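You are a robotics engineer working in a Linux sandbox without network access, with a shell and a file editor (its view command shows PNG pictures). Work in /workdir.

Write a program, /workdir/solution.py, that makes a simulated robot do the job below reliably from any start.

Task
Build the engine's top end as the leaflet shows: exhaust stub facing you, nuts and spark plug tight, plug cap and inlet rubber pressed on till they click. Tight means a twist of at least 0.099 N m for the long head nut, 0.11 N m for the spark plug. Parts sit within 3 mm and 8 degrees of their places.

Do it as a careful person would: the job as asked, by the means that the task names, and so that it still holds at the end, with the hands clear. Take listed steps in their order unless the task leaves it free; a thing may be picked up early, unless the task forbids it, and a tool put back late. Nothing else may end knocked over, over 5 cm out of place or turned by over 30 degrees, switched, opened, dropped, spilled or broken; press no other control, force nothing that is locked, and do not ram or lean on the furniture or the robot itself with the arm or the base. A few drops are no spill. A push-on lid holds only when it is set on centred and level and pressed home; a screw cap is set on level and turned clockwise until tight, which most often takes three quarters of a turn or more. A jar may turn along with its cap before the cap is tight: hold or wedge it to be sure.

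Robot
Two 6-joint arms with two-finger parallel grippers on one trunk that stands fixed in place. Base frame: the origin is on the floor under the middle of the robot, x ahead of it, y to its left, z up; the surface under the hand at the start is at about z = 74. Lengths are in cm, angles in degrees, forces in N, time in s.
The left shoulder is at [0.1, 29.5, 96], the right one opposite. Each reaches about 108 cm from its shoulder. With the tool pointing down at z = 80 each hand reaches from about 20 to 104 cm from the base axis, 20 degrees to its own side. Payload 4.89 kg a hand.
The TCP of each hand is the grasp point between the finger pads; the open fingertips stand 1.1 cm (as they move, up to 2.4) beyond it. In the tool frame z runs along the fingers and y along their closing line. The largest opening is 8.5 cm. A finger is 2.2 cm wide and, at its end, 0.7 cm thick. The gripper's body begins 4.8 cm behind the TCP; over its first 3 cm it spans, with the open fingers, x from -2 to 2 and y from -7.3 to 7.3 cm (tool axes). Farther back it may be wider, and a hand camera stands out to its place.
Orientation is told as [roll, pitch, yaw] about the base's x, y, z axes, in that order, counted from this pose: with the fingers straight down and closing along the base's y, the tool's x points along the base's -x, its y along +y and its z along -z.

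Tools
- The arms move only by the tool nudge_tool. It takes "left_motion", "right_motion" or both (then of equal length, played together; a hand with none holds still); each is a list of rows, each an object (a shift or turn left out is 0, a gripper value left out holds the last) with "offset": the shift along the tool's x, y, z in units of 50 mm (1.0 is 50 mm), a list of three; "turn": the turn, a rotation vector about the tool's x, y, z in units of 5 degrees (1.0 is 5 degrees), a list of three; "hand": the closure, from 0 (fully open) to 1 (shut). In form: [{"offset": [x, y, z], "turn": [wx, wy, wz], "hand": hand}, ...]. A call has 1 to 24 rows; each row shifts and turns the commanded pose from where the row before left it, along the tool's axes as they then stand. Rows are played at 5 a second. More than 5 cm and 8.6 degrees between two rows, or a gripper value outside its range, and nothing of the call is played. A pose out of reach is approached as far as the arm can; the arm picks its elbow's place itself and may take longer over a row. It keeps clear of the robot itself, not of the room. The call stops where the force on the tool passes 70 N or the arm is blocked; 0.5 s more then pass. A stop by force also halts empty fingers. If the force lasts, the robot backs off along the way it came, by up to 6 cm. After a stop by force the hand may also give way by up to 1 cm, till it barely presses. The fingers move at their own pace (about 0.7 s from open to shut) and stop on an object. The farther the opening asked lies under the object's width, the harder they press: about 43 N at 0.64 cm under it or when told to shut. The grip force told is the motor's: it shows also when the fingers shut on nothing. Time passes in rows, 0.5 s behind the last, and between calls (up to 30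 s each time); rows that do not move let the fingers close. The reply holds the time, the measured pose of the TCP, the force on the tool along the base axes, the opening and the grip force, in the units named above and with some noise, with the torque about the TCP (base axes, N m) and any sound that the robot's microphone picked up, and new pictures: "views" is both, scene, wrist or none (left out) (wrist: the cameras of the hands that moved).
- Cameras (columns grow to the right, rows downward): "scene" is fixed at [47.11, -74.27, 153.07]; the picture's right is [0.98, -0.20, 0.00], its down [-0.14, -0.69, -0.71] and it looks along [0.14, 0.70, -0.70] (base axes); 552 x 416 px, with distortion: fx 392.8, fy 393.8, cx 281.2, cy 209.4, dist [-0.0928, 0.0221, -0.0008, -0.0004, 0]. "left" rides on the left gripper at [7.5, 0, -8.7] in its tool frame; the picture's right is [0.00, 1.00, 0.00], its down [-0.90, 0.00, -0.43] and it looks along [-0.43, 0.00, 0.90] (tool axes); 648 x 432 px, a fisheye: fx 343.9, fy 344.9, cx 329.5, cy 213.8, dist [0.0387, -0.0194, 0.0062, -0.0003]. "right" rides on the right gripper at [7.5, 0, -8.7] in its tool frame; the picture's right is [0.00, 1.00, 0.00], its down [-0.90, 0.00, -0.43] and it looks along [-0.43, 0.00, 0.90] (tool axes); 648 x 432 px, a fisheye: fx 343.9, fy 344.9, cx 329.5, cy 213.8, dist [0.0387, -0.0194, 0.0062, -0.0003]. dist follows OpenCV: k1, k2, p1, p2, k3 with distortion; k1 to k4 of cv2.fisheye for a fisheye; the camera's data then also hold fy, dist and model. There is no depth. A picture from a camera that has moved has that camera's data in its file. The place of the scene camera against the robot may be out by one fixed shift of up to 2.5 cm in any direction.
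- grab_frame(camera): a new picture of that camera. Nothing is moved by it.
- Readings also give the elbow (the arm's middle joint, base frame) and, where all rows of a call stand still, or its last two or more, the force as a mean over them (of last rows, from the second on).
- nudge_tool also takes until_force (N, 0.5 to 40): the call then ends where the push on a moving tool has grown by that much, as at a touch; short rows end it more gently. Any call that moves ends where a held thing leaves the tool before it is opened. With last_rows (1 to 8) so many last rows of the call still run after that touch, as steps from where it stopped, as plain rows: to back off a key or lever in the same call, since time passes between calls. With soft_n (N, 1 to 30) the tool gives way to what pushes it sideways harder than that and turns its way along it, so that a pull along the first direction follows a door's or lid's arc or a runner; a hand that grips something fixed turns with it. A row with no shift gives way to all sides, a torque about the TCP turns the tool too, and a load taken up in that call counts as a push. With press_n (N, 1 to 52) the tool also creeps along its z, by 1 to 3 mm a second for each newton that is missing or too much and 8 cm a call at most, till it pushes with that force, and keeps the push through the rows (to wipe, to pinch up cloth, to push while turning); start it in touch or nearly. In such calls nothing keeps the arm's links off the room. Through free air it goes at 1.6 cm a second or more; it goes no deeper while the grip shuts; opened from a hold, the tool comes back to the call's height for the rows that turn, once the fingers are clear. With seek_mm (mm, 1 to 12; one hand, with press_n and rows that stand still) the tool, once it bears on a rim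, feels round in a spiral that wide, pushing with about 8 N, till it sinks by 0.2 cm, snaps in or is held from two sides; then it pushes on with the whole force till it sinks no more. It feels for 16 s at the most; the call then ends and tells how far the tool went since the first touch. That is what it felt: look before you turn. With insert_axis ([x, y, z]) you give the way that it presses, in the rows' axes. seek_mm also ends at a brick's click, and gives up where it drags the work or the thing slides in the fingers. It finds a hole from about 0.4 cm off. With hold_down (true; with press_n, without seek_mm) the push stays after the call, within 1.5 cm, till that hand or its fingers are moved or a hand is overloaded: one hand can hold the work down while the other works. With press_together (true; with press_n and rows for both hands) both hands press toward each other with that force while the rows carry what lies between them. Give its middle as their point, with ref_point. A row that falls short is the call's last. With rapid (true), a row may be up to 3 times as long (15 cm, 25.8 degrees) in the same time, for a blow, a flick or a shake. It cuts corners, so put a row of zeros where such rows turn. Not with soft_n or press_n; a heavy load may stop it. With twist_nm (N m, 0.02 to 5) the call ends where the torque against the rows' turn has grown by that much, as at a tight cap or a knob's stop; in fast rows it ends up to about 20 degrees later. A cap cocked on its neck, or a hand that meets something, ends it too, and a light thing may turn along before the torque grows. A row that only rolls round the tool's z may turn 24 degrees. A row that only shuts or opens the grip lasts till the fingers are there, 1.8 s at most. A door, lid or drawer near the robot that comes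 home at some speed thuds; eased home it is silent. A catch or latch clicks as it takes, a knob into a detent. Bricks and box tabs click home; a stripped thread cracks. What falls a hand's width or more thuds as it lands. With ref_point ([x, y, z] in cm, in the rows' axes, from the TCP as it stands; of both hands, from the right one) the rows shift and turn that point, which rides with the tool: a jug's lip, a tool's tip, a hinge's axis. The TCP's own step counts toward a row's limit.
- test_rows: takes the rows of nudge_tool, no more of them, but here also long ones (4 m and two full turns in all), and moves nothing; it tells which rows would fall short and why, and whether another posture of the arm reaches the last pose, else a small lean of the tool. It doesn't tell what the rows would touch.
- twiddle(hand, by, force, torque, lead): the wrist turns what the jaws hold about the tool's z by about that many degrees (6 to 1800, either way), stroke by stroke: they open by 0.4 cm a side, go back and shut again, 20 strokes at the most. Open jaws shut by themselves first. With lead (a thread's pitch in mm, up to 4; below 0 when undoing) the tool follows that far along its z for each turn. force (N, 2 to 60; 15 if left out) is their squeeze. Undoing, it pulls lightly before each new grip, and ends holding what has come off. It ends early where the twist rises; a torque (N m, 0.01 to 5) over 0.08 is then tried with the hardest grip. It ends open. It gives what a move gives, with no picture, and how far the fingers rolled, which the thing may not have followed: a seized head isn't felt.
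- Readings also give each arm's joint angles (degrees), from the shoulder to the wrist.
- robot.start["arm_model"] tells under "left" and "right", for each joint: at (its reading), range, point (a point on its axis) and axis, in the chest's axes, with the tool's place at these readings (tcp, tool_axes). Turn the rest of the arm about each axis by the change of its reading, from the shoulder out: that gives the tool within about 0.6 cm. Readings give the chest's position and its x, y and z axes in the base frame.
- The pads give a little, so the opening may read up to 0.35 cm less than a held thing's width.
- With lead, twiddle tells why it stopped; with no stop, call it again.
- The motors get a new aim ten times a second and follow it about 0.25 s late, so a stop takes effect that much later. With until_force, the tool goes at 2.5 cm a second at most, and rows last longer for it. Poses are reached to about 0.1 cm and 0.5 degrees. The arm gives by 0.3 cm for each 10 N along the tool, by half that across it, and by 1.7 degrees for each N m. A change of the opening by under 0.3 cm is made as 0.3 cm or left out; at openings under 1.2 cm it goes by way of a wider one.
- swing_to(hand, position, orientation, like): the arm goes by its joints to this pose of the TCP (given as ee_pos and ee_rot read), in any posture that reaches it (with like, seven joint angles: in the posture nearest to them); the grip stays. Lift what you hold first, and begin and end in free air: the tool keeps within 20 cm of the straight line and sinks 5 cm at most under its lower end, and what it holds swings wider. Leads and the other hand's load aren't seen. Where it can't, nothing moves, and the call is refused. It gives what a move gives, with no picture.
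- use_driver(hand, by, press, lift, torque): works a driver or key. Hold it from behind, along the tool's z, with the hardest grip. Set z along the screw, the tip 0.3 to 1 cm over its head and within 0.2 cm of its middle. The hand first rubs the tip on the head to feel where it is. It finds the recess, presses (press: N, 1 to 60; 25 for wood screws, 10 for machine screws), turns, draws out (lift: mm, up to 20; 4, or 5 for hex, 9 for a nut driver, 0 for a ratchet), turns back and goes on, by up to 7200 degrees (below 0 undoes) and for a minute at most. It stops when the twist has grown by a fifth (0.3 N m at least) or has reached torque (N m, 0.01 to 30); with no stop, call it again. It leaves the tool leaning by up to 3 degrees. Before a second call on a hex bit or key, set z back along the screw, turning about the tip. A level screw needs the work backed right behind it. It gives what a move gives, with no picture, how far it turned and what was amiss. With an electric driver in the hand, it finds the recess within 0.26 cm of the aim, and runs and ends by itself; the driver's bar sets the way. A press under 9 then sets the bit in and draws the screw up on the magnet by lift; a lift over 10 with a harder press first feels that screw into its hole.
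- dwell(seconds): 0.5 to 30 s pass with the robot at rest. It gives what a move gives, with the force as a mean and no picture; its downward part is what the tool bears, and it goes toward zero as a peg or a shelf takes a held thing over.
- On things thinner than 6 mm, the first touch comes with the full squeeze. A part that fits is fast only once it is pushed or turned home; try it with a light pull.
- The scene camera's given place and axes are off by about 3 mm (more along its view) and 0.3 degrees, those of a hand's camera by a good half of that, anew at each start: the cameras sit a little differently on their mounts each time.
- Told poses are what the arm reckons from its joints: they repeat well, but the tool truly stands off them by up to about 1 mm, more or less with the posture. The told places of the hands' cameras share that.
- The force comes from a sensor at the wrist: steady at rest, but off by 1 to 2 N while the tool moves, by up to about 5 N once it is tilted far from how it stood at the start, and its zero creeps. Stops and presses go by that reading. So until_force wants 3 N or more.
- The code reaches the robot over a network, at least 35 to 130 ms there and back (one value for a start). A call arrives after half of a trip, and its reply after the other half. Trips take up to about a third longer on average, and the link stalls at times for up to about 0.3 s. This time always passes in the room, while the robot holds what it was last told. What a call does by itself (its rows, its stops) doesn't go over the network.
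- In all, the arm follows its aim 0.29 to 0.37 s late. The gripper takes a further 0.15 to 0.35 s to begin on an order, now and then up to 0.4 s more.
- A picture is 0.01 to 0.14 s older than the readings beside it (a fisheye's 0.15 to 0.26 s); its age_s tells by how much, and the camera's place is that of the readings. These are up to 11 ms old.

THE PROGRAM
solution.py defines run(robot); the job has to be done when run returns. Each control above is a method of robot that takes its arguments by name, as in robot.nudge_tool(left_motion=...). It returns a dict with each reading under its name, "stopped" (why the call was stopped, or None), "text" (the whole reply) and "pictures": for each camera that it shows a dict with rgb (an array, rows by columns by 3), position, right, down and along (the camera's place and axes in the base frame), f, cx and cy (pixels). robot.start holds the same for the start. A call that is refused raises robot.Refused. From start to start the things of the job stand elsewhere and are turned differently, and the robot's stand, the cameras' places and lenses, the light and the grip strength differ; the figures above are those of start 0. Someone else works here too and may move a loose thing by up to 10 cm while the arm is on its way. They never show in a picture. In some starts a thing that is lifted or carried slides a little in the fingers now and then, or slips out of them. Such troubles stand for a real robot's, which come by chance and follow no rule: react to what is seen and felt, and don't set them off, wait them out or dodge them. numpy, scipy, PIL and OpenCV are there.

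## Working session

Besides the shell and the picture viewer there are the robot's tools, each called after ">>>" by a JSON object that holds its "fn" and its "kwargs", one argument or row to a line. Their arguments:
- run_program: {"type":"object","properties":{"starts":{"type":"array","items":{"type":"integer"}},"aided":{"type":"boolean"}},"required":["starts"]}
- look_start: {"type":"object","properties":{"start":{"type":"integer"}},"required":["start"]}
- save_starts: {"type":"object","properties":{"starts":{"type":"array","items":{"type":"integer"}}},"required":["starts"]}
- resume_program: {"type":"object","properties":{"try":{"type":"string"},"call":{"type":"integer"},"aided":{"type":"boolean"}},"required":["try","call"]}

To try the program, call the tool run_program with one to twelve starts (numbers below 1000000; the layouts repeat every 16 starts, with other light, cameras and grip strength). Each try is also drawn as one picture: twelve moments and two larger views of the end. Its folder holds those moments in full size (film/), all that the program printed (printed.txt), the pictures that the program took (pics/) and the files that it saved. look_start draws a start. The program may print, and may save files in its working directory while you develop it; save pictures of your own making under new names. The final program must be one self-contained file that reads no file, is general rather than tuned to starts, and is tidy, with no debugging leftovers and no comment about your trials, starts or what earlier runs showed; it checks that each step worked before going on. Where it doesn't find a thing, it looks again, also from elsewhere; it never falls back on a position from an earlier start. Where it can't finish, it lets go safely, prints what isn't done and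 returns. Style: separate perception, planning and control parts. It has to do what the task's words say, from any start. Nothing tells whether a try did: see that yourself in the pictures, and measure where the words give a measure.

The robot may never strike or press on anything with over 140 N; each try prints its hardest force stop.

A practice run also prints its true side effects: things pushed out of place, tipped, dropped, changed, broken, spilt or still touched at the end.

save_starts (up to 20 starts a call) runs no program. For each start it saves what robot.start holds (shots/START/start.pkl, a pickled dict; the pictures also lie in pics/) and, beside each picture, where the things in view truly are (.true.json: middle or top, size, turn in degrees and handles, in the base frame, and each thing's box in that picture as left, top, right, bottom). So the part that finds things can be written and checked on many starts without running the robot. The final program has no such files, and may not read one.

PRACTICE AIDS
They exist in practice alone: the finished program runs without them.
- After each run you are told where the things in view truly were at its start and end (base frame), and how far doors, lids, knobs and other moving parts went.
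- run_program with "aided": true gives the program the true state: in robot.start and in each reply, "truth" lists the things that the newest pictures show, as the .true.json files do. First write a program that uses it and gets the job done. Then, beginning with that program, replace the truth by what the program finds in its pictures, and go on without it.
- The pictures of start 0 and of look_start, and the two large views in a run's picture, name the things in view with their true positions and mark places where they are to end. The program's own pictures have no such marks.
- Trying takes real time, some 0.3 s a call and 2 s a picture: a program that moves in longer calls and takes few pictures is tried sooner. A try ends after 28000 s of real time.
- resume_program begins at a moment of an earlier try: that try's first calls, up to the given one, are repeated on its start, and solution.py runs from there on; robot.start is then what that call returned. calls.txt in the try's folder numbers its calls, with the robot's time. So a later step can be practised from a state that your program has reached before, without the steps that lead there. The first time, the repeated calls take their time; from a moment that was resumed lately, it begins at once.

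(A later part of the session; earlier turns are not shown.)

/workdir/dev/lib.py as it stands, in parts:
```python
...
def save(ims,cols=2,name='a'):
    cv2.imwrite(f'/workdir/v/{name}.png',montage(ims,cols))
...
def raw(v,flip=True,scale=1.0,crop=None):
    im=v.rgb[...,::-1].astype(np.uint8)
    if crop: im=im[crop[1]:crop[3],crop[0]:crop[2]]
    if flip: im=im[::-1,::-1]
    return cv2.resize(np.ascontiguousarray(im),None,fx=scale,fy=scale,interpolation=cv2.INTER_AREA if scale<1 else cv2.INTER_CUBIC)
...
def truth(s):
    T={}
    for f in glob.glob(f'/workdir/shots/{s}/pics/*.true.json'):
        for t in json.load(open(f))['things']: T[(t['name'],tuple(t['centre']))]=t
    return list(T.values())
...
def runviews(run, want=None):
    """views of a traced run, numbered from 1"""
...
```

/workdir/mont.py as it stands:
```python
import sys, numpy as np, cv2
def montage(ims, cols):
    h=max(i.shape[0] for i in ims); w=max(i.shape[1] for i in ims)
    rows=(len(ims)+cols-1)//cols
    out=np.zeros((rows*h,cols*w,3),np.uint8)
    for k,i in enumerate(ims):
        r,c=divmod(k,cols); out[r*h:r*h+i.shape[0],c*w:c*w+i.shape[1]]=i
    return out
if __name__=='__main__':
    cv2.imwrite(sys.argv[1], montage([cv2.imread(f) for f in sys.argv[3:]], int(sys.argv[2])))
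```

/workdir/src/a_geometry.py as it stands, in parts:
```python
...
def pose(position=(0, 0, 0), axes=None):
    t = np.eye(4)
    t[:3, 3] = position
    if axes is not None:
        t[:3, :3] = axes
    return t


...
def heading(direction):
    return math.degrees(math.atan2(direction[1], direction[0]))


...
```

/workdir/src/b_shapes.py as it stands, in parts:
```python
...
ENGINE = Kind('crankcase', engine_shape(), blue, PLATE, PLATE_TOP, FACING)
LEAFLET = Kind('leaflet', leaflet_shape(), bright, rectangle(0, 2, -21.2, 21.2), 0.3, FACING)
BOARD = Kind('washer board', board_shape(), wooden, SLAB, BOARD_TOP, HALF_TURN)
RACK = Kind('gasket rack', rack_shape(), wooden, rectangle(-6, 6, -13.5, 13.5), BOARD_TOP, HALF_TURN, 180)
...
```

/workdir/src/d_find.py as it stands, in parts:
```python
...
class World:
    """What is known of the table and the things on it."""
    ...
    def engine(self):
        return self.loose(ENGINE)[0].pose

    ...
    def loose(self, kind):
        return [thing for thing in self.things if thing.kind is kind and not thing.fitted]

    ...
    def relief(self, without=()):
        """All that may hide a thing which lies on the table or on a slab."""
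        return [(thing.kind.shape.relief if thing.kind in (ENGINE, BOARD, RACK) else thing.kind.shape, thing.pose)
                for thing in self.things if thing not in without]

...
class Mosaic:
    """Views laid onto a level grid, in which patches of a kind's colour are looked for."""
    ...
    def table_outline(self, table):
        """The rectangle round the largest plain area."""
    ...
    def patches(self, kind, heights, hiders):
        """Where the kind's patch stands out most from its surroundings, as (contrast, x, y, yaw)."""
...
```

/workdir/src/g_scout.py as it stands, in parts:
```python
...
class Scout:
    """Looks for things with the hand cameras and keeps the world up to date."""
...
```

```bash
cd /workdir; cat src/b_shapes.py; cat dev/lib.py
```

```text
# ======================================================================================
# What the hand and the things of the job look like
# ======================================================================================

DOWN = pose(axes=np.diag([-1.0, 1.0, -1.0]))
CAMERA_MOUNT = pose((7.5, 0, -8.7)) @ turn(Y, -25.5) @ turn(Z, 90)
FULL_OPENING = 8.53


def fingertip(width):
    """How far the fingertips stand beyond the TCP at this opening."""
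    return float(np.interp(width, [0, 1.7, 2.5, 3.4, 4.25, 5.4, 6.44, 7.5, 8.53],
                           [2.42, 2.44, 2.41, 2.35, 2.26, 2.08, 1.85, 1.53, 1.1]))


def open_pad_edges():
    """The sharp edges of the fully open fingers, against which a hand camera's seat is measured."""
    lines = []
    for s in (-1, 1):
        lines += [Line((1.1, s * 4.421, -2.5), (1.1, s * 4.421, 0.6), X, s * Y, -1),
                  Line((1.1, s * 4.935, -2.5), (1.1, s * 4.935, -0.4), X, s * Y, 1),
                  Line((1.1, s * 4.515, -2.584), (1.1, s * 4.815, -2.584), X, -Z, 1),
                  Line((-1.1, s * 4.275, -2.3), (-1.1, s * 4.275, 0.6), X, -s * Y, -1),
                  Line((-0.7, s * 4.265, 1.153), (0.7, s * 4.265, 1.153), X, Z, -1),
                  Line((1.0, s * 4.315, 0.964), (1.0, s * 4.515, 0.964), X, Z, -1)]
    return Shape(lines, 0.05)


@functools.lru_cache(maxsize=None)
def hand_shape(width):
    """The fingers, their links and the gripper's body as the hand's own camera sees them."""
    tip, half = fingertip(width), width / 2
    pieces = [Prism(rectangle(-2.0, 2.0, -7.3, 7.3), -9.0, -5.6, edges='')]
    for s in (-1, 1):
        pieces += [Prism(rectangle(-1.1, 1.1, *sorted((s * half, s * (half + 0.75)))), tip - 3.75, tip, edges=''),
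                   Prism(rectangle(-0.8, 0.8, *sorted((s * half, s * (half + 1.4)))), tip - 4.5, tip - 0.6, edges=''),
                   Prism(rectangle(-1.95, 1.95, *sorted((s * (half + 0.2), s * (half + 3.4)))), -8.0, tip - 3.7, edges='')]
    return Shape(pieces)


def hand_spheres(width):
    """Spheres (x, y, z, radius in the tool frame) that cover the fingers, the gripper and its camera."""
    tip, half = fingertip(width), width / 2
    finger = [(x, half + 0.38, tip - 0.38 - 0.7 * k, 0.38) for x in (-0.72, 0, 0.72) for k in range(5)]
    finger += [(x, half + y, tip, 0.0) for x in (-1.1, 1.1) for y in (0, 0.75)]
    finger += [(0, half + 0.7, tip - 1.4, 0.8), (0, half + 0.9, tip - 2.6, 0.95), (0, half + 1.4, tip - 4.0, 1.3),
               (0, half + 2.4, tip - 5.2, 1.3), (0, 5.7, -6.9, 1.4), (0, 5.6, -8.6, 1.4)]
    finger += [(x, (half + 0.75) * k + 1.3 * (1 - k), (tip - 4.45) * k - 7.7 * (1 - k), 0.8)
               for x in (-1.2, 1.2) for k in (1, 0.7, 0.4)]
    finger += [(0, 1.3, -6.8, 2.0), (0, 3.6, -7.3, 2.0)]
    body = [(0, 0, -11.2, 4.0), (0, 0, -14.5, 4.2), (0, 0, -17.5, 4.2), (-3.9, 0, -10, 2.0), (4.5, 0, -10.5, 2.0), (7.9, 0, -9.7, 2.4)]
    return np.array(finger + [(x, -y, z, r) for x, y, z, r in finger] + body, float)


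STUDS = [(-2.9, 2.9), (2.9, -2.9), (2.9, 2.9), (-2.9, -2.9)]
DOWEL_STUDS = STUDS[:2]
STUD_TOP, DECK, PISTON_TOP = 23.67, 13.8, 18.65
SPIGOT, SPIGOT_TOP, SPIGOT_FOOT = (0.0, -9.82), 13.19, 12.0
PLATE_TOP, BOARD_TOP, RAIL_TOP = 0.78, 0.9, 1.7
PLATE = rectangle(-6.03, 6.03, -14.87, 7.85)
SLAB, RAIL = rectangle(-14.52, 14.52, -12, 12), -4.02
WASHER_SPOTS = (-8.25, -2.75, 2.75, 8.25)
LEAFLET_LEAN = 61.6


def engine_shape():
    """The crankcase on its plate; the origin is on the table under the piston."""
    def along_x(y, z):
        return shift(0, y, z) @ turn(Y, 90)
    pieces = [Prism(rounded_square(8.84, 1.0), DECK - 0.6, DECK, edges='t'),
              Prism(circle(1.96), DECK, PISTON_TOP, edges='ts'),
              Prism(circle(1.05, *SPIGOT), SPIGOT_FOOT, SPIGOT_TOP, edges='ts'), Mark(circle(0.86, *SPIGOT), SPIGOT_TOP),
              Prism(circle(2.05, *SPIGOT), SPIGOT_FOOT - 1.5, SPIGOT_FOOT, edges=''),
              Prism(PLATE, 0, PLATE_TOP, edges='t'),
              Prism(rectangle(-4.1, 4.1, -4.1, 4.1), 8, DECK - 0.6, edges=''),
              Prism(circle(5.8), -4.0, 4.0, place=along_x(0, 7.13), edges='s'),
              Prism(circle(4.4), -4.95, 4.95, place=along_x(0, 7.13), edges='tb', tone=-1),
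              Prism(circle(4.6), -3.4, 3.4, place=along_x(-8.67, 6.68))]
    for stud in STUDS:
        pieces += [Prism(circle(0.37, *stud, 16), DECK, STUD_TOP - 0.35, edges='s'),
                   Prism(circle(0.37, *stud, 16), STUD_TOP - 0.35, STUD_TOP, taper=0.81, edges='ts')]
    pieces += [Prism(rectangle(-4.65, 4.65, y - 0.7, y + 0.7), PLATE_TOP, 4.05, edges='') for y in (-9.95, 3.05)]
    bolts = [Prism(circle(5.6, corners=12), -4.4, 4.4, place=along_x(0, 7.13)),
             Prism(circle(4.2, corners=12), -3.85, 3.85, place=along_x(-8.67, 6.68))]
    bolts += [Prism(circle(0.55, x, y, 6), PLATE_TOP, 1.25) for x in (-5.05, 5.05) for y in (-13.9, 6.9)]
    return Shape(pieces, guards=bolts)


def board_shape():
    """The board with the washers' rail, a block and some pegs."""
    pegs = [(3.0, y, 0.28) for y in WASHER_SPOTS] + [(-10.45, 2.9, 0.28), (-10.45, 8.4, 0.28), (10.55, 2.0, 0.45)]
    return Shape([Prism(SLAB, 0, BOARD_TOP, edges='t'),
                  Prism(rectangle(RAIL - 0.39, RAIL + 0.39, -10, 10), BOARD_TOP, RAIL_TOP, edges='t'),
                  Prism(rectangle(9.3, 11.8, 7.25, 9.75), BOARD_TOP, 2.5, edges='ts'), Mark(circle(0.71, 10.55, 8.5), 2.5)]
                 + [Prism(circle(r, x, y, 8), BOARD_TOP, RAIL_TOP, edges='') for x, y, r in pegs], 0.5)


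def rack_shape():
    return Shape([Prism(rectangle(-6, 6, -13.5, 13.5), 0, BOARD_TOP, edges='t')]
                 + [Prism(rectangle(x - 0.38, x + 0.38, -12.5, 12.5), BOARD_TOP, RAIL_TOP, edges='t') for x in (-1.6, 1.6)], 0.5)


def leaflet_shape():
    """The leaflet on its stand; the origin is the middle of its lower edge."""
    return Shape([Prism(rectangle(0, 30.6, -21.2, 21.2), -6, 0, place=turn(Y, -LEAFLET_LEAN), tone=1, edges='t')], 1.0)


def gasket_shape(side, bore, hole, tone):
    return Shape([Prism(rounded_square(side, 1.0), 0, 0.2, tone=tone, edges='t'), Mark(circle(bore), 0.2, -tone)]
                 + [Mark(circle(hole, *stud), 0.2) for stud in STUDS])


def exhaust_stub():
    level_axis = shift(z=2.7) @ turn(Y, -90)
    return [Prism(circle(1.65), 6.7, 7.3, place=level_axis), Prism(circle(1.35), 4.8, 6.7, place=level_axis, edges='s')]


def barrel_shape():
    return Shape([Prism(rounded_square(8.05, 1.05), 6.65, 6.8, tone=1, edges='t'), Mark(circle(2.0), 6.8),
                  Prism(rounded_square(9.6, 1.27), 0.2, 6.65, edges='t'), *exhaust_stub()]
                 + [Mark(circle(0.58, *stud), 6.8) for stud in STUDS])


def head_shape():
    pieces = [Prism(rounded_square(9.6, 1.2), 0, 1.2), Prism(circle(1.4), 1.2, 2.56, edges='ts'), Mark(circle(0.71), 2.56)]
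    pieces += [Mark(circle(0.44, *stud), 1.2) for stud in STUDS]
    for s in (-1, 1):
        fins = [rectangle(-3.67, 3.67, s * 4.5 - 0.12, s * 4.5 + 0.12)]
        fins += [rectangle(*sorted((s * 2.0, s * 4.68)), y - 0.12, y + 0.12) for y in (-1.2, 0, 1.2)]
        pieces += [Prism(fin, 1.2, 2.54, edges='ts') for fin in fins]
    return Shape(pieces)


def tube_shape(outline, bore, height, tone, squash=(1, 1)):
    inner = circle(bore) * squash
    return Shape([Prism(outline * squash, 0, height, tone=tone), Mark(inner, height, 0), Mark(inner, 0, 0, facing=-1)], 0.1)


def washer_shape():
    return Shape([Prism(circle(0.89), 0, 0.2, edges='t'), Mark(circle(0.45), 0.2, 0)], 0.1)


def cap_shape():
    return Shape([Prism(circle(1.03), 0, 4.24, tone=1, edges='bs'), Mark(circle(0.63), 0, facing=-1),
                  Prism(circle(1.03), 4.24, 4.8, taper=0.54, tone=1, edges='ts')], 0.1)


def plug_shape():
    return Shape([Prism(circle(0.5), 0, 0.3, taper=1.32, edges='bs'), Prism(circle(0.66), 0.3, 1.2, edges='s'),
                  Prism(circle(0.95), 1.2, 1.65, edges='bs'), Prism(hexagon(2.1), 1.65, 2.6),
                  Prism(circle(0.57), 2.6, 5.2, tone=1, edges='ts'), Prism(circle(0.15, corners=12), 5.2, 5.9, edges='ts')], 0.1)


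def lying(length, radius):
    """The pose of a rod that lies along x, from the spot under its middle."""
    return shift(z=radius) @ turn(Y, 90) @ shift(z=-length / 2)


@dataclass(frozen=True, eq=False)
class Kind:
    """A sort of thing. Its origin is the middle of the end that goes on first, and z points up once it is fitted."""
    name: str
    shape: Shape
    cue: callable                     # how like it a colour (light, red, yellow) is, from 0 to 1
    patch: np.ndarray                 # the outline of that colour from above ...
    patch_height: float               # ... at this height
    yaws: range                       # the turns in which that outline is tried
    period: float = 360.0             # the thing looks the same when turned by this much
    height: float = 0.0               # given for the parts
    radius: float = 0.0               # given for the small parts, which may lie on their sides
    tint: tuple = (0.33, 0.34, 0.33)  # the colour channel in which its edges' tones hold
    hole: float = 0.0                 # the radius of a hole in the patch
    rigour: int = 1                   # how much its edges count against its colour

    @property
    def size(self):
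        return np.ptp(self.shape.box, axis=0).max()

    @property
    def little(self):
        return self.size < 7

    @property
    def flat(self):
        return 0 < self.height < 0.5


def blue(light, red, yellow):
    return ramp(-red - yellow, 0.25, 0.5)


def wooden(light, red, yellow):
    return ramp(np.maximum(yellow, -red), 0.05, 0.14) * ramp(light, -0.15, 0.05)


def bright(light, red, yellow):
    return ramp(light, 0.1, 0.5) * ramp(-yellow, -0.12, 0.02)


def steely(light, red, yellow):
    return ramp(light - 2 * yellow, -0.2, 0.6)


def dark(light, red, yellow):
    return ramp(-light, 0.1, 0.8) * ramp(yellow, -0.28, -0.14)


def speck(light, red, yellow):
    dents = cv2.morphologyEx(light, cv2.MORPH_BLACKHAT, cv2.getStructuringElement(cv2.MORPH_ELLIPSE, (17, 17)))
    return ramp(cv2.dilate(dents, np.ones((3, 3))), 0.1, 0.7) * ramp(yellow, -0.32, -0.18) * (1 - ramp(yellow, 0.2, 0.45))


def green(light, red, yellow):
    return ramp(0.7 * yellow - red, 0.2, 0.4)


def coppery(light, red, yellow):
    orange = ramp(red, 0.14, 0.3) * ramp(yellow - red, -0.15, 0)
    return np.maximum(orange, ramp(light - yellow, 0.1, 0.5) * ramp(red, -0.03, 0.01))


def greyish(light, red, yellow):
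    return (np.abs(light) < 0.4) & (np.abs(red) < 0.06) & (np.abs(yellow) < 0.08)


def brassy(light, red, yellow):
    return ramp(yellow - 1.5 * np.maximum(red - 0.12, 0), 0.24, 0.45)


def scarlet(light, red, yellow):
    return ramp(red, 0.45, 0.7)


ROUND, SQUARE, OBLONG, HALF_TURN, FACING = range(1), range(0, 90, 6), range(0, 180, 15), range(0, 180, 4), range(-20, 21, 4)
ENGINE = Kind('crankcase', engine_shape(), blue, PLATE, PLATE_TOP, FACING)
LEAFLET = Kind('leaflet', leaflet_shape(), bright, rectangle(0, 2, -21.2, 21.2), 0.3, FACING)
BOARD = Kind('washer board', board_shape(), wooden, SLAB, BOARD_TOP, HALF_TURN)
RACK = Kind('gasket rack', rack_shape(), wooden, rectangle(-6, 6, -13.5, 13.5), BOARD_TOP, HALF_TURN, 180)
GREEN = Kind('green gasket', gasket_shape(8.8, 2.15, 0.635, 1), green, rounded_square(8.8, 1), 0.2, SQUARE, 90, 0.2, 0, (-1, 1, 0))
COPPER = Kind('copper gasket', gasket_shape(8.0, 2.05, 0.446, 0), coppery, rounded_square(8, 1), 0.2, SQUARE, 90, 0.2)
BARREL = Kind('barrel', barrel_shape(), bright, rounded_square(8.05, 1), 6.8, SQUARE, 360, 6.8)
STUB = Shape(exhaust_stub(), 0.15)
HEAD = Kind('head', head_shape(), bright, rounded_square(9.6, 1.2), 1.2, SQUARE, 180, 2.56)
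WASHER = Kind('washer', washer_shape(), steely, circle(0.8), 0.2, ROUND, 1, 0.2, hole=0.45, rigour=2)
RUBBER = Kind('inlet rubber', tube_shape(circle(1.8), 1.23, 3.0, -1), dark, circle(1.8), 1.8, ROUND, 1, 3.0, 1.8)
SQUEEZED_RUBBER = tube_shape(circle(1.8), 1.23, 3.0, -1, (1, 0.89))
DOWEL = Kind('dowel', tube_shape(circle(0.59), 0.425, 1.6, 0), speck, circle(0.7), 0.7, ROUND, 1, 1.6, 0.59)
NUT = Kind('head nut', tube_shape(hexagon(1.3), 0.4, 2.8, 1), brassy, rectangle(-1.4, 1.4, -0.7, 0.7), 0.7, OBLONG, 60,
           2.8, 0.65, (0.5, 0.5, -1))
PLUG = Kind('spark plug', plug_shape(), bright, rectangle(-1.7, 1.7, -0.6, 0.6), 1.1, OBLONG, 60, 5.9, 1.05)
CAP = Kind('plug cap', cap_shape(), scarlet, rectangle(-2.4, 2.4, -1, 1), 1.1, OBLONG, 1, 4.8, 1.03, (1, -0.5, -0.5))


@dataclass(frozen=True, eq=False)
class Place:
    """Where a part belongs on the crankcase. The heights are those of the part's foot."""
    kind: Kind
    spot: tuple
    entry: float     # here it meets what guides it
    release: float   # here it is let go
    seat: float      # here it is home
    slack: float     # this much above `release` it is as good as down


MIDDLE = (0.0, 0.0)
LEAFLET_STEPS = [Place(RUBBER, SPIGOT, SPIGOT_TOP, SPIGOT_FOOT, SPIGOT_FOOT, 0.75),
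                 *(Place(DOWEL, stud, STUD_TOP, 14.7, 13.3, 0.5) for stud in DOWEL_STUDS),
                 Place(GREEN, MIDDLE, STUD_TOP, PISTON_TOP + 0.45, DECK, 0.5),
                 Place(BARREL, MIDDLE, STUD_TOP, 13.9, 14.0, 0.5),
                 Place(COPPER, MIDDLE, STUD_TOP, 21.15, 20.8, 0.3),
                 Place(HEAD, MIDDLE, STUD_TOP, 20.9, 21.0, 0.4),
                 *(Place(WASHER, stud, STUD_TOP, 22.85, 22.2, 0.25) for stud in STUDS),
                 *(Place(NUT, stud, STUD_TOP, 22.9, 22.4, 0.55) for stud in STUDS),
                 Place(PLUG, MIDDLE, 23.56, 22.6, 22.36, 0.65),
                 Place(CAP, MIDDLE, 28.26, 25.0, 25.0, 1.5)]
import glob, pickle, sys
sys.path.insert(0,'/workdir')
for _f in sorted(glob.glob('/workdir/src/*.py')):
    exec(compile(open(_f).read(), _f, 'exec'))
from mont import montage
np.set_printoptions(precision=3,suppress=True,linewidth=170)
def told_axes(p): 
    u,_,vt=np.linalg.svd(np.array([p['right'],p['down'],p['along']]).T); return u@vt
def mkview(p, tcp, w, mount=None):
    R=told_axes(p)@CAMERA_MOUNT[:3,:3].T
    tool=pose(tcp,R)
    return View(p, tool@(CAMERA_MOUNT if mount is None else mount), tool, w)
def startview(s,c,mount=None):
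    d=pickle.load(open(f'/workdir/shots/{s}/start.pkl','rb'))
    return mkview(d['pictures'][c], d[c+'_ee_pos'], d[c+'_width'], mount)
def overlay(view, pts_list, zoom=4, pad=15, gamma=1.0, centre=None, half=None, flip=True):
    """pts_list: list of world point arrays"""
    uvs=[view.project(p) for p in pts_list]
    allp=np.vstack(uvs) if uvs else None
    if centre is None:
        lo=np.maximum(allp.min(0)-pad,0).astype(int); hi=np.minimum(allp.max(0)+pad,view.size).astype(int)
    else:
        c=view.project(np.array(centre,float)) if len(centre)==3 else np.array(centre)
        lo=np.maximum(c-half,0).astype(int); hi=np.minimum(c+half,view.size).astype(int)
    if (hi-lo).min()<2: return np.zeros((10,10,3),np.uint8)
    im=((view.rgb[lo[1]:hi[1],lo[0]:hi[0],::-1]/255)**gamma*255).astype(np.uint8)
    im=cv2.resize(im,None,fx=zoom,fy=zoom,interpolation=cv2.INTER_CUBIC)
    for uv,col in zip(uvs,itertools.cycle([(0,0,255),(0,255,0),(255,0,255),(255,255,0),(0,255,255)])):
        for q in uv:
            q=((q-lo+0.5)*zoom-0.5)
            if np.abs(q).max()<5000: cv2.circle(im,(int(round(q[0]*4)),int(round(q[1]*4))),4,col,-1,cv2.LINE_AA,2)
    return np.ascontiguousarray(im[::-1,::-1]) if flip else im
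def drawfit(f, place, zoom=4, **kw):
    out=[]
    for v in f.views:
        p=f.edges(v,place)[0]
        if len(p): out.append(overlay(v,[apply(v.tool@place if f.riding else place,p)],zoom,**kw))
    return out
def save(ims,cols=2,name='a'):
    cv2.imwrite(f'/workdir/v/{name}.png',montage(ims,cols))
def calib(p,tcp):
    v=mkview(p,tcp,8.53); f=EdgeFitter(open_pad_edges(),[v],riding=True,hand=False)
    g=np.array([[x,y,z] for x in np.arange(-.5,.51,.05) for y in np.arange(-.5,.51,.05) for z in (-.4,-.2,0,.2,.4)])
    r=f.refine(f.search([np.eye(4)],g,1.0)[0][1],[.3,.3,.3,.15,.15,.15],reaches=(3,2,2,1.5),about=CAMERA_MOUNT[:3,3])
    return inverse(r.pose)@CAMERA_MOUNT
def loadviews(path):
    P=pickle.load(open(path,'rb')); M={}
    for n,p in P.items():
        if p['side'] not in M and p['w']>8.4: M[p['side']]=calib(p,p['tcp'])
    return {n:mkview(p,p['tcp'],p['w'],M[p['side']]) for n,p in P.items()}
def tri(obs,flip=True):
    A=np.zeros((3,3));b=np.zeros(3)
    for v,uv in obs:
        r=v.rays(np.array([647-uv[0],431-uv[1]] if flip else uv,float));M=np.eye(3)-np.outer(r,r);A+=M;b+=M@v.eye
    return np.linalg.solve(A,b)
def ortho(v,frame,half,res=0.02,grid=1.0,gamma=1.0):
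    """frame x -> up in image, y -> left"""
    g=np.arange(half,-half,-res); G=np.stack(np.meshgrid(g,g,indexing='ij'),-1); G=np.dstack([G,np.zeros(G.shape[:2])])
    uv=v.project(apply(frame,G)).astype(np.float32)
    im=cv2.remap(v.rgb,uv,None,cv2.INTER_CUBIC)[...,::-1]; im=np.ascontiguousarray(((np.clip(im,0,255)/255)**gamma*255).astype(np.uint8))
    if grid:
        for a in np.arange(-int(half),half,grid):
            for b in np.arange(-int(half),half,grid):
                cv2.circle(im,(int(round((half-b)/res)),int(round((half-a)/res))),2 if (a==0 or b==0) else 1,(0,0,255),-1)
    return im
def fitdims(make,q,views,place,freedom,steps=6,fixed=(),reach=(3,3,2,2,1.5,1.5),**kw):
    q=dict(q); names=[k for k in q if k not in fixed]
    for it in range(steps):
        sh=make(**q); f=EdgeFitter(sh,views,**kw); r=f.refine(place,freedom,reaches=(reach[it],)*2); place=r.pose
        from scipy.spatial import cKDTree
        alts=[]
        for k in names:
            s2=make(**{**q,k:q[k]+1e-4})
            if len(s2.points)!=len(sh.points): s2=make(**{**q,k:q[k]-1e-4}); alts.append((sh.points-s2.points)/1e-4)
            else: alts.append((s2.points-sh.points)/1e-4)
        tree=cKDTree(sh.points); A=[];D=[];W=[]
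        fr=np.maximum(freedom,1e-4)*np.r_[1,1,1,np.radians([1,1,1])]
        for v in views:
            p,n,t=f.edges(v,place)
            if not len(p): continue
            idx=tree.query(p)[1]; w=apply(place,p); uv=v.project(w); d,st=f.match(v,uv,n,t,reach[it])
            S=np.stack([np.sum((v.project(w+1e-3*e)-uv)*n,1)*1e3 for e in (X,Y,Z)],1)
            A.append(np.c_[np.stack([np.sum(S*(a[idx]@place[:3,:3].T),1) for a in alts],1),S,np.cross(w-place[:3,3],S)]);D.append(d);W.append(st**2/(st**2+36))
        A=np.vstack(A);D=np.concatenate(D);W=np.concatenate(W);x=np.zeros(A.shape[1]);pr=np.diag(np.r_[np.full(len(names),4.0),fr**-2.0])
        for _ in range(5):
            w=W/(1+((D-A@x)/(0.4*reach[it]))**2)**2; H=(A.T*w)@A+pr; x=np.linalg.solve(H,(A.T*w)@D)
        for k,dx in zip(names,x): q[k]+=dx
        x=x[len(names):]; place=pose(place[:3,3]+x[:3],Rotation.from_rotvec(x[3:]).as_matrix()@place[:3,:3])
    sd=np.sqrt(np.diag(np.linalg.inv(H)))
    print(' '.join(f'{k}={q[k]:.3f}({s:.2f})' for k,s in zip(names,sd)),'| at',place[:3,3],'yaw %.2f'%heading(place[:3,0]),'z',place[:3,2],'support %.2f'%r.support)
    return q,place,EdgeFitter(make(**q),views,**kw)
def loadshots(run):
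    P=pickle.load(open(f'/workdir/runs/{run}/shots.pkl','rb'))
    return {n:View(p,p['camera'],p['tool'],p['width']) for n,p in P.items()}
def raw(v,flip=True,scale=1.0,crop=None):
    im=v.rgb[...,::-1].astype(np.uint8)
    if crop: im=im[crop[1]:crop[3],crop[0]:crop[2]]
    if flip: im=im[::-1,::-1]
    return cv2.resize(np.ascontiguousarray(im),None,fx=scale,fy=scale,interpolation=cv2.INTER_AREA if scale<1 else cv2.INTER_CUBIC)
import json
SURVEYS={int(p.split('start')[1]):p.split('/')[-1] for p in sorted(glob.glob('/workdir/runs/01[67]_start*'))}
def truth(s):
    T={}
    for f in glob.glob(f'/workdir/shots/{s}/pics/*.true.json'):
        for t in json.load(open(f))['things']: T[(t['name'],tuple(t['centre']))]=t
    return list(T.values())
def survey_views(s):
    P=pickle.load(open(f'/workdir/runs/{SURVEYS[s]}/shots.pkl','rb')); out=[]
    for side in ('left','right'):
        vs=[View(p,p['camera'],p['tool'],p['width']) for n,p in P.items() if n.startswith(side)]
        m=measure_mount(vs); out+=[View(p,p['tool']@m,p['tool'],p['width']) for n,p in P.items() if n.startswith(side)]
    return out
NAMES={'green base gasket':GREEN,'copper head gasket':COPPER,'cylinder barrel':BARREL,'cylinder head':HEAD,'dowel sleeve':DOWEL,'head washer':WASHER,'long head nut':NUT,'spark plug':PLUG,'red plug cap':CAP,'inlet rubber':RUBBER,'gasket rest':RACK,'leaflet':LEAFLET}
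_SV={}
def cached_survey(s):
    if not _SV: _SV.update(pickle.load(open('/workdir/dev/surveys.pkl','rb')))
    return [View(*a) for a in _SV[s][0]], _SV[s][1]
KINDS={k.name:k for k in STOCK}
def runviews(run, want=None):
    """views of a traced run, numbered from 1"""
    out={}; n=0
    with open(glob.glob(f'/workdir/runs/{run}*')[0]+'/views.pkl','rb') as f:
        while True:
            try: d=pickle.load(f)
            except (EOFError,pickle.UnpicklingError): break
            n+=1
            if want is not None and n not in want:
                if n>max(want): break
                continue
            v=View(dict(d,rgb=cv2.imdecode(d['jpg'],1)),d['camera'],d['tool'],d['width']); v.n=n; v.side=d['side']
            v.world=World(74.0); v.world.things=[Thing(KINDS[k],p,fitted=f_) for k,p,f_ in d.get('world',[])]
            v.load=(KINDS[d['load'][0]],d['load'][1]) if 'load' in d else None
            out[n]=v
    return out
def rays(self, uv):
    xy = (np.asarray(uv, float) - self.centre) / self.focal
    bent = np.maximum(np.linalg.norm(xy, axis=-1, keepdims=True), 1e-9)
    theta, k = bent, self.distortion
    for _ in range(5):
        t = theta * theta
        theta = bent / (1 + t * (k[0] + t * (k[1] + t * (k[2] + t * k[3]))))
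    return np.concatenate([xy / bent * np.sin(theta), np.cos(theta)], -1) @ self.camera[:3, :3].T

View.rays=rays
```

```bash
cd /workdir; cat > dev/t_rack.py <<'E'
exec(open('dev/lib.py').read())
V=runviews('039_start110',set(range(1,11)))
views=list(V.values())
w=runviews('039_start110',{11})[11].world
for t in w.things: print(t.kind.name,t.pose[:3,3],heading(t.pose[:3,0]))
mid=w.engine[:3,3]
world=World(74.0); world.things=[t for t in w.things if t.kind in (ENGINE,LEAFLET,BOARD)]
m=Mosaic(views,*(mid[:2]+Scout.AREA),74.0)
world.outline=m.table_outline(74.0)
print(world.outline)
hiders=world.relief(world.loose(BOARD))
P=sorted(m.patches(RACK,74.0,hiders),key=lambda p:-p[0])
for p in P[:8]: print(np.round(p,2))
layer,seen=m.layer(wooden,74.9,hiders)
save([cv2.resize(np.dstack([layer*255]*3).astype(np.uint8)[::-1,::-1],None,fx=1.5,fy=1.5), raw(V[4]), raw(V[5])],2)
print([ (t['name'],t['centre'],t.get('turn')) for t in truth(14) if 'rest' in t['name'] or 'gasket' in t['name']])
E
python3 dev/t_rack.py
```

```text
crankcase [64.433 -7.094 74.   ] 0.04786870812285689
leaflet [85.832 -6.857 74.   ] 5.667520418975036
washer board [ 57.761 -43.492  74.   ] -5.116326655379095
gasket rack [ 66.056 -45.767  74.   ] 174.854094469417
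barrel [47.707 -3.643 73.994] -38.07701915136514
head [48.325 25.916 73.965] 127.03564770596175
green gasket [72.877 11.256 75.644] 85.04881435179028
copper gasket [74.023 25.202 75.661] 84.84849188089663
inlet rubber [ 85.451 -49.4    73.993] -0.723364385078257
plug cap [ 47.108 -42.874  75.933] -129.0626556606268
head nut [74.662 -7.042 74.62 ] -140.5418354068467
head nut [ 65.114 -23.486  74.634] 9.560592106988581
head nut [ 76.145 -17.332  74.654] 175.24845646602648
head nut [ 43.329 -19.394  74.611] -170.71529457074885
spark plug [ 40.362 -31.144  75.04 ] -54.77334948211688
washer [ 53.097 -51.113  75.686] 0.05769933371996522
washer [ 54.551 -34.666  75.692] 0.057737495546961705
washer [ 53.574 -45.631  75.693] -0.07060900917865884
washer [ 54.06  -40.153  75.697] -0.22904707246860467
dowel [ 52.715 -16.464  73.995] 0.42085138664955946
dowel [56.645  2.007 73.999] -0.7655626313998061
[[ 39.433 -75.094]
 [ 98.183 -75.094]
 [ 98.183  36.406]
 [ 39.433  36.406]]
[  0.44  66.18 -44.34 176.  ]
[  0.38  49.18 -44.09 176.  ]
[  0.36  73.43  17.91 176.  ]
[ 0.16 31.18 31.91 92.  ]
[  0.11  35.68  -1.34 176.  ]
[('green base gasket', [72.9, 11.4, 75.8], None), ('copper head gasket', [74.1, 25.3, 75.8], None)]
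```

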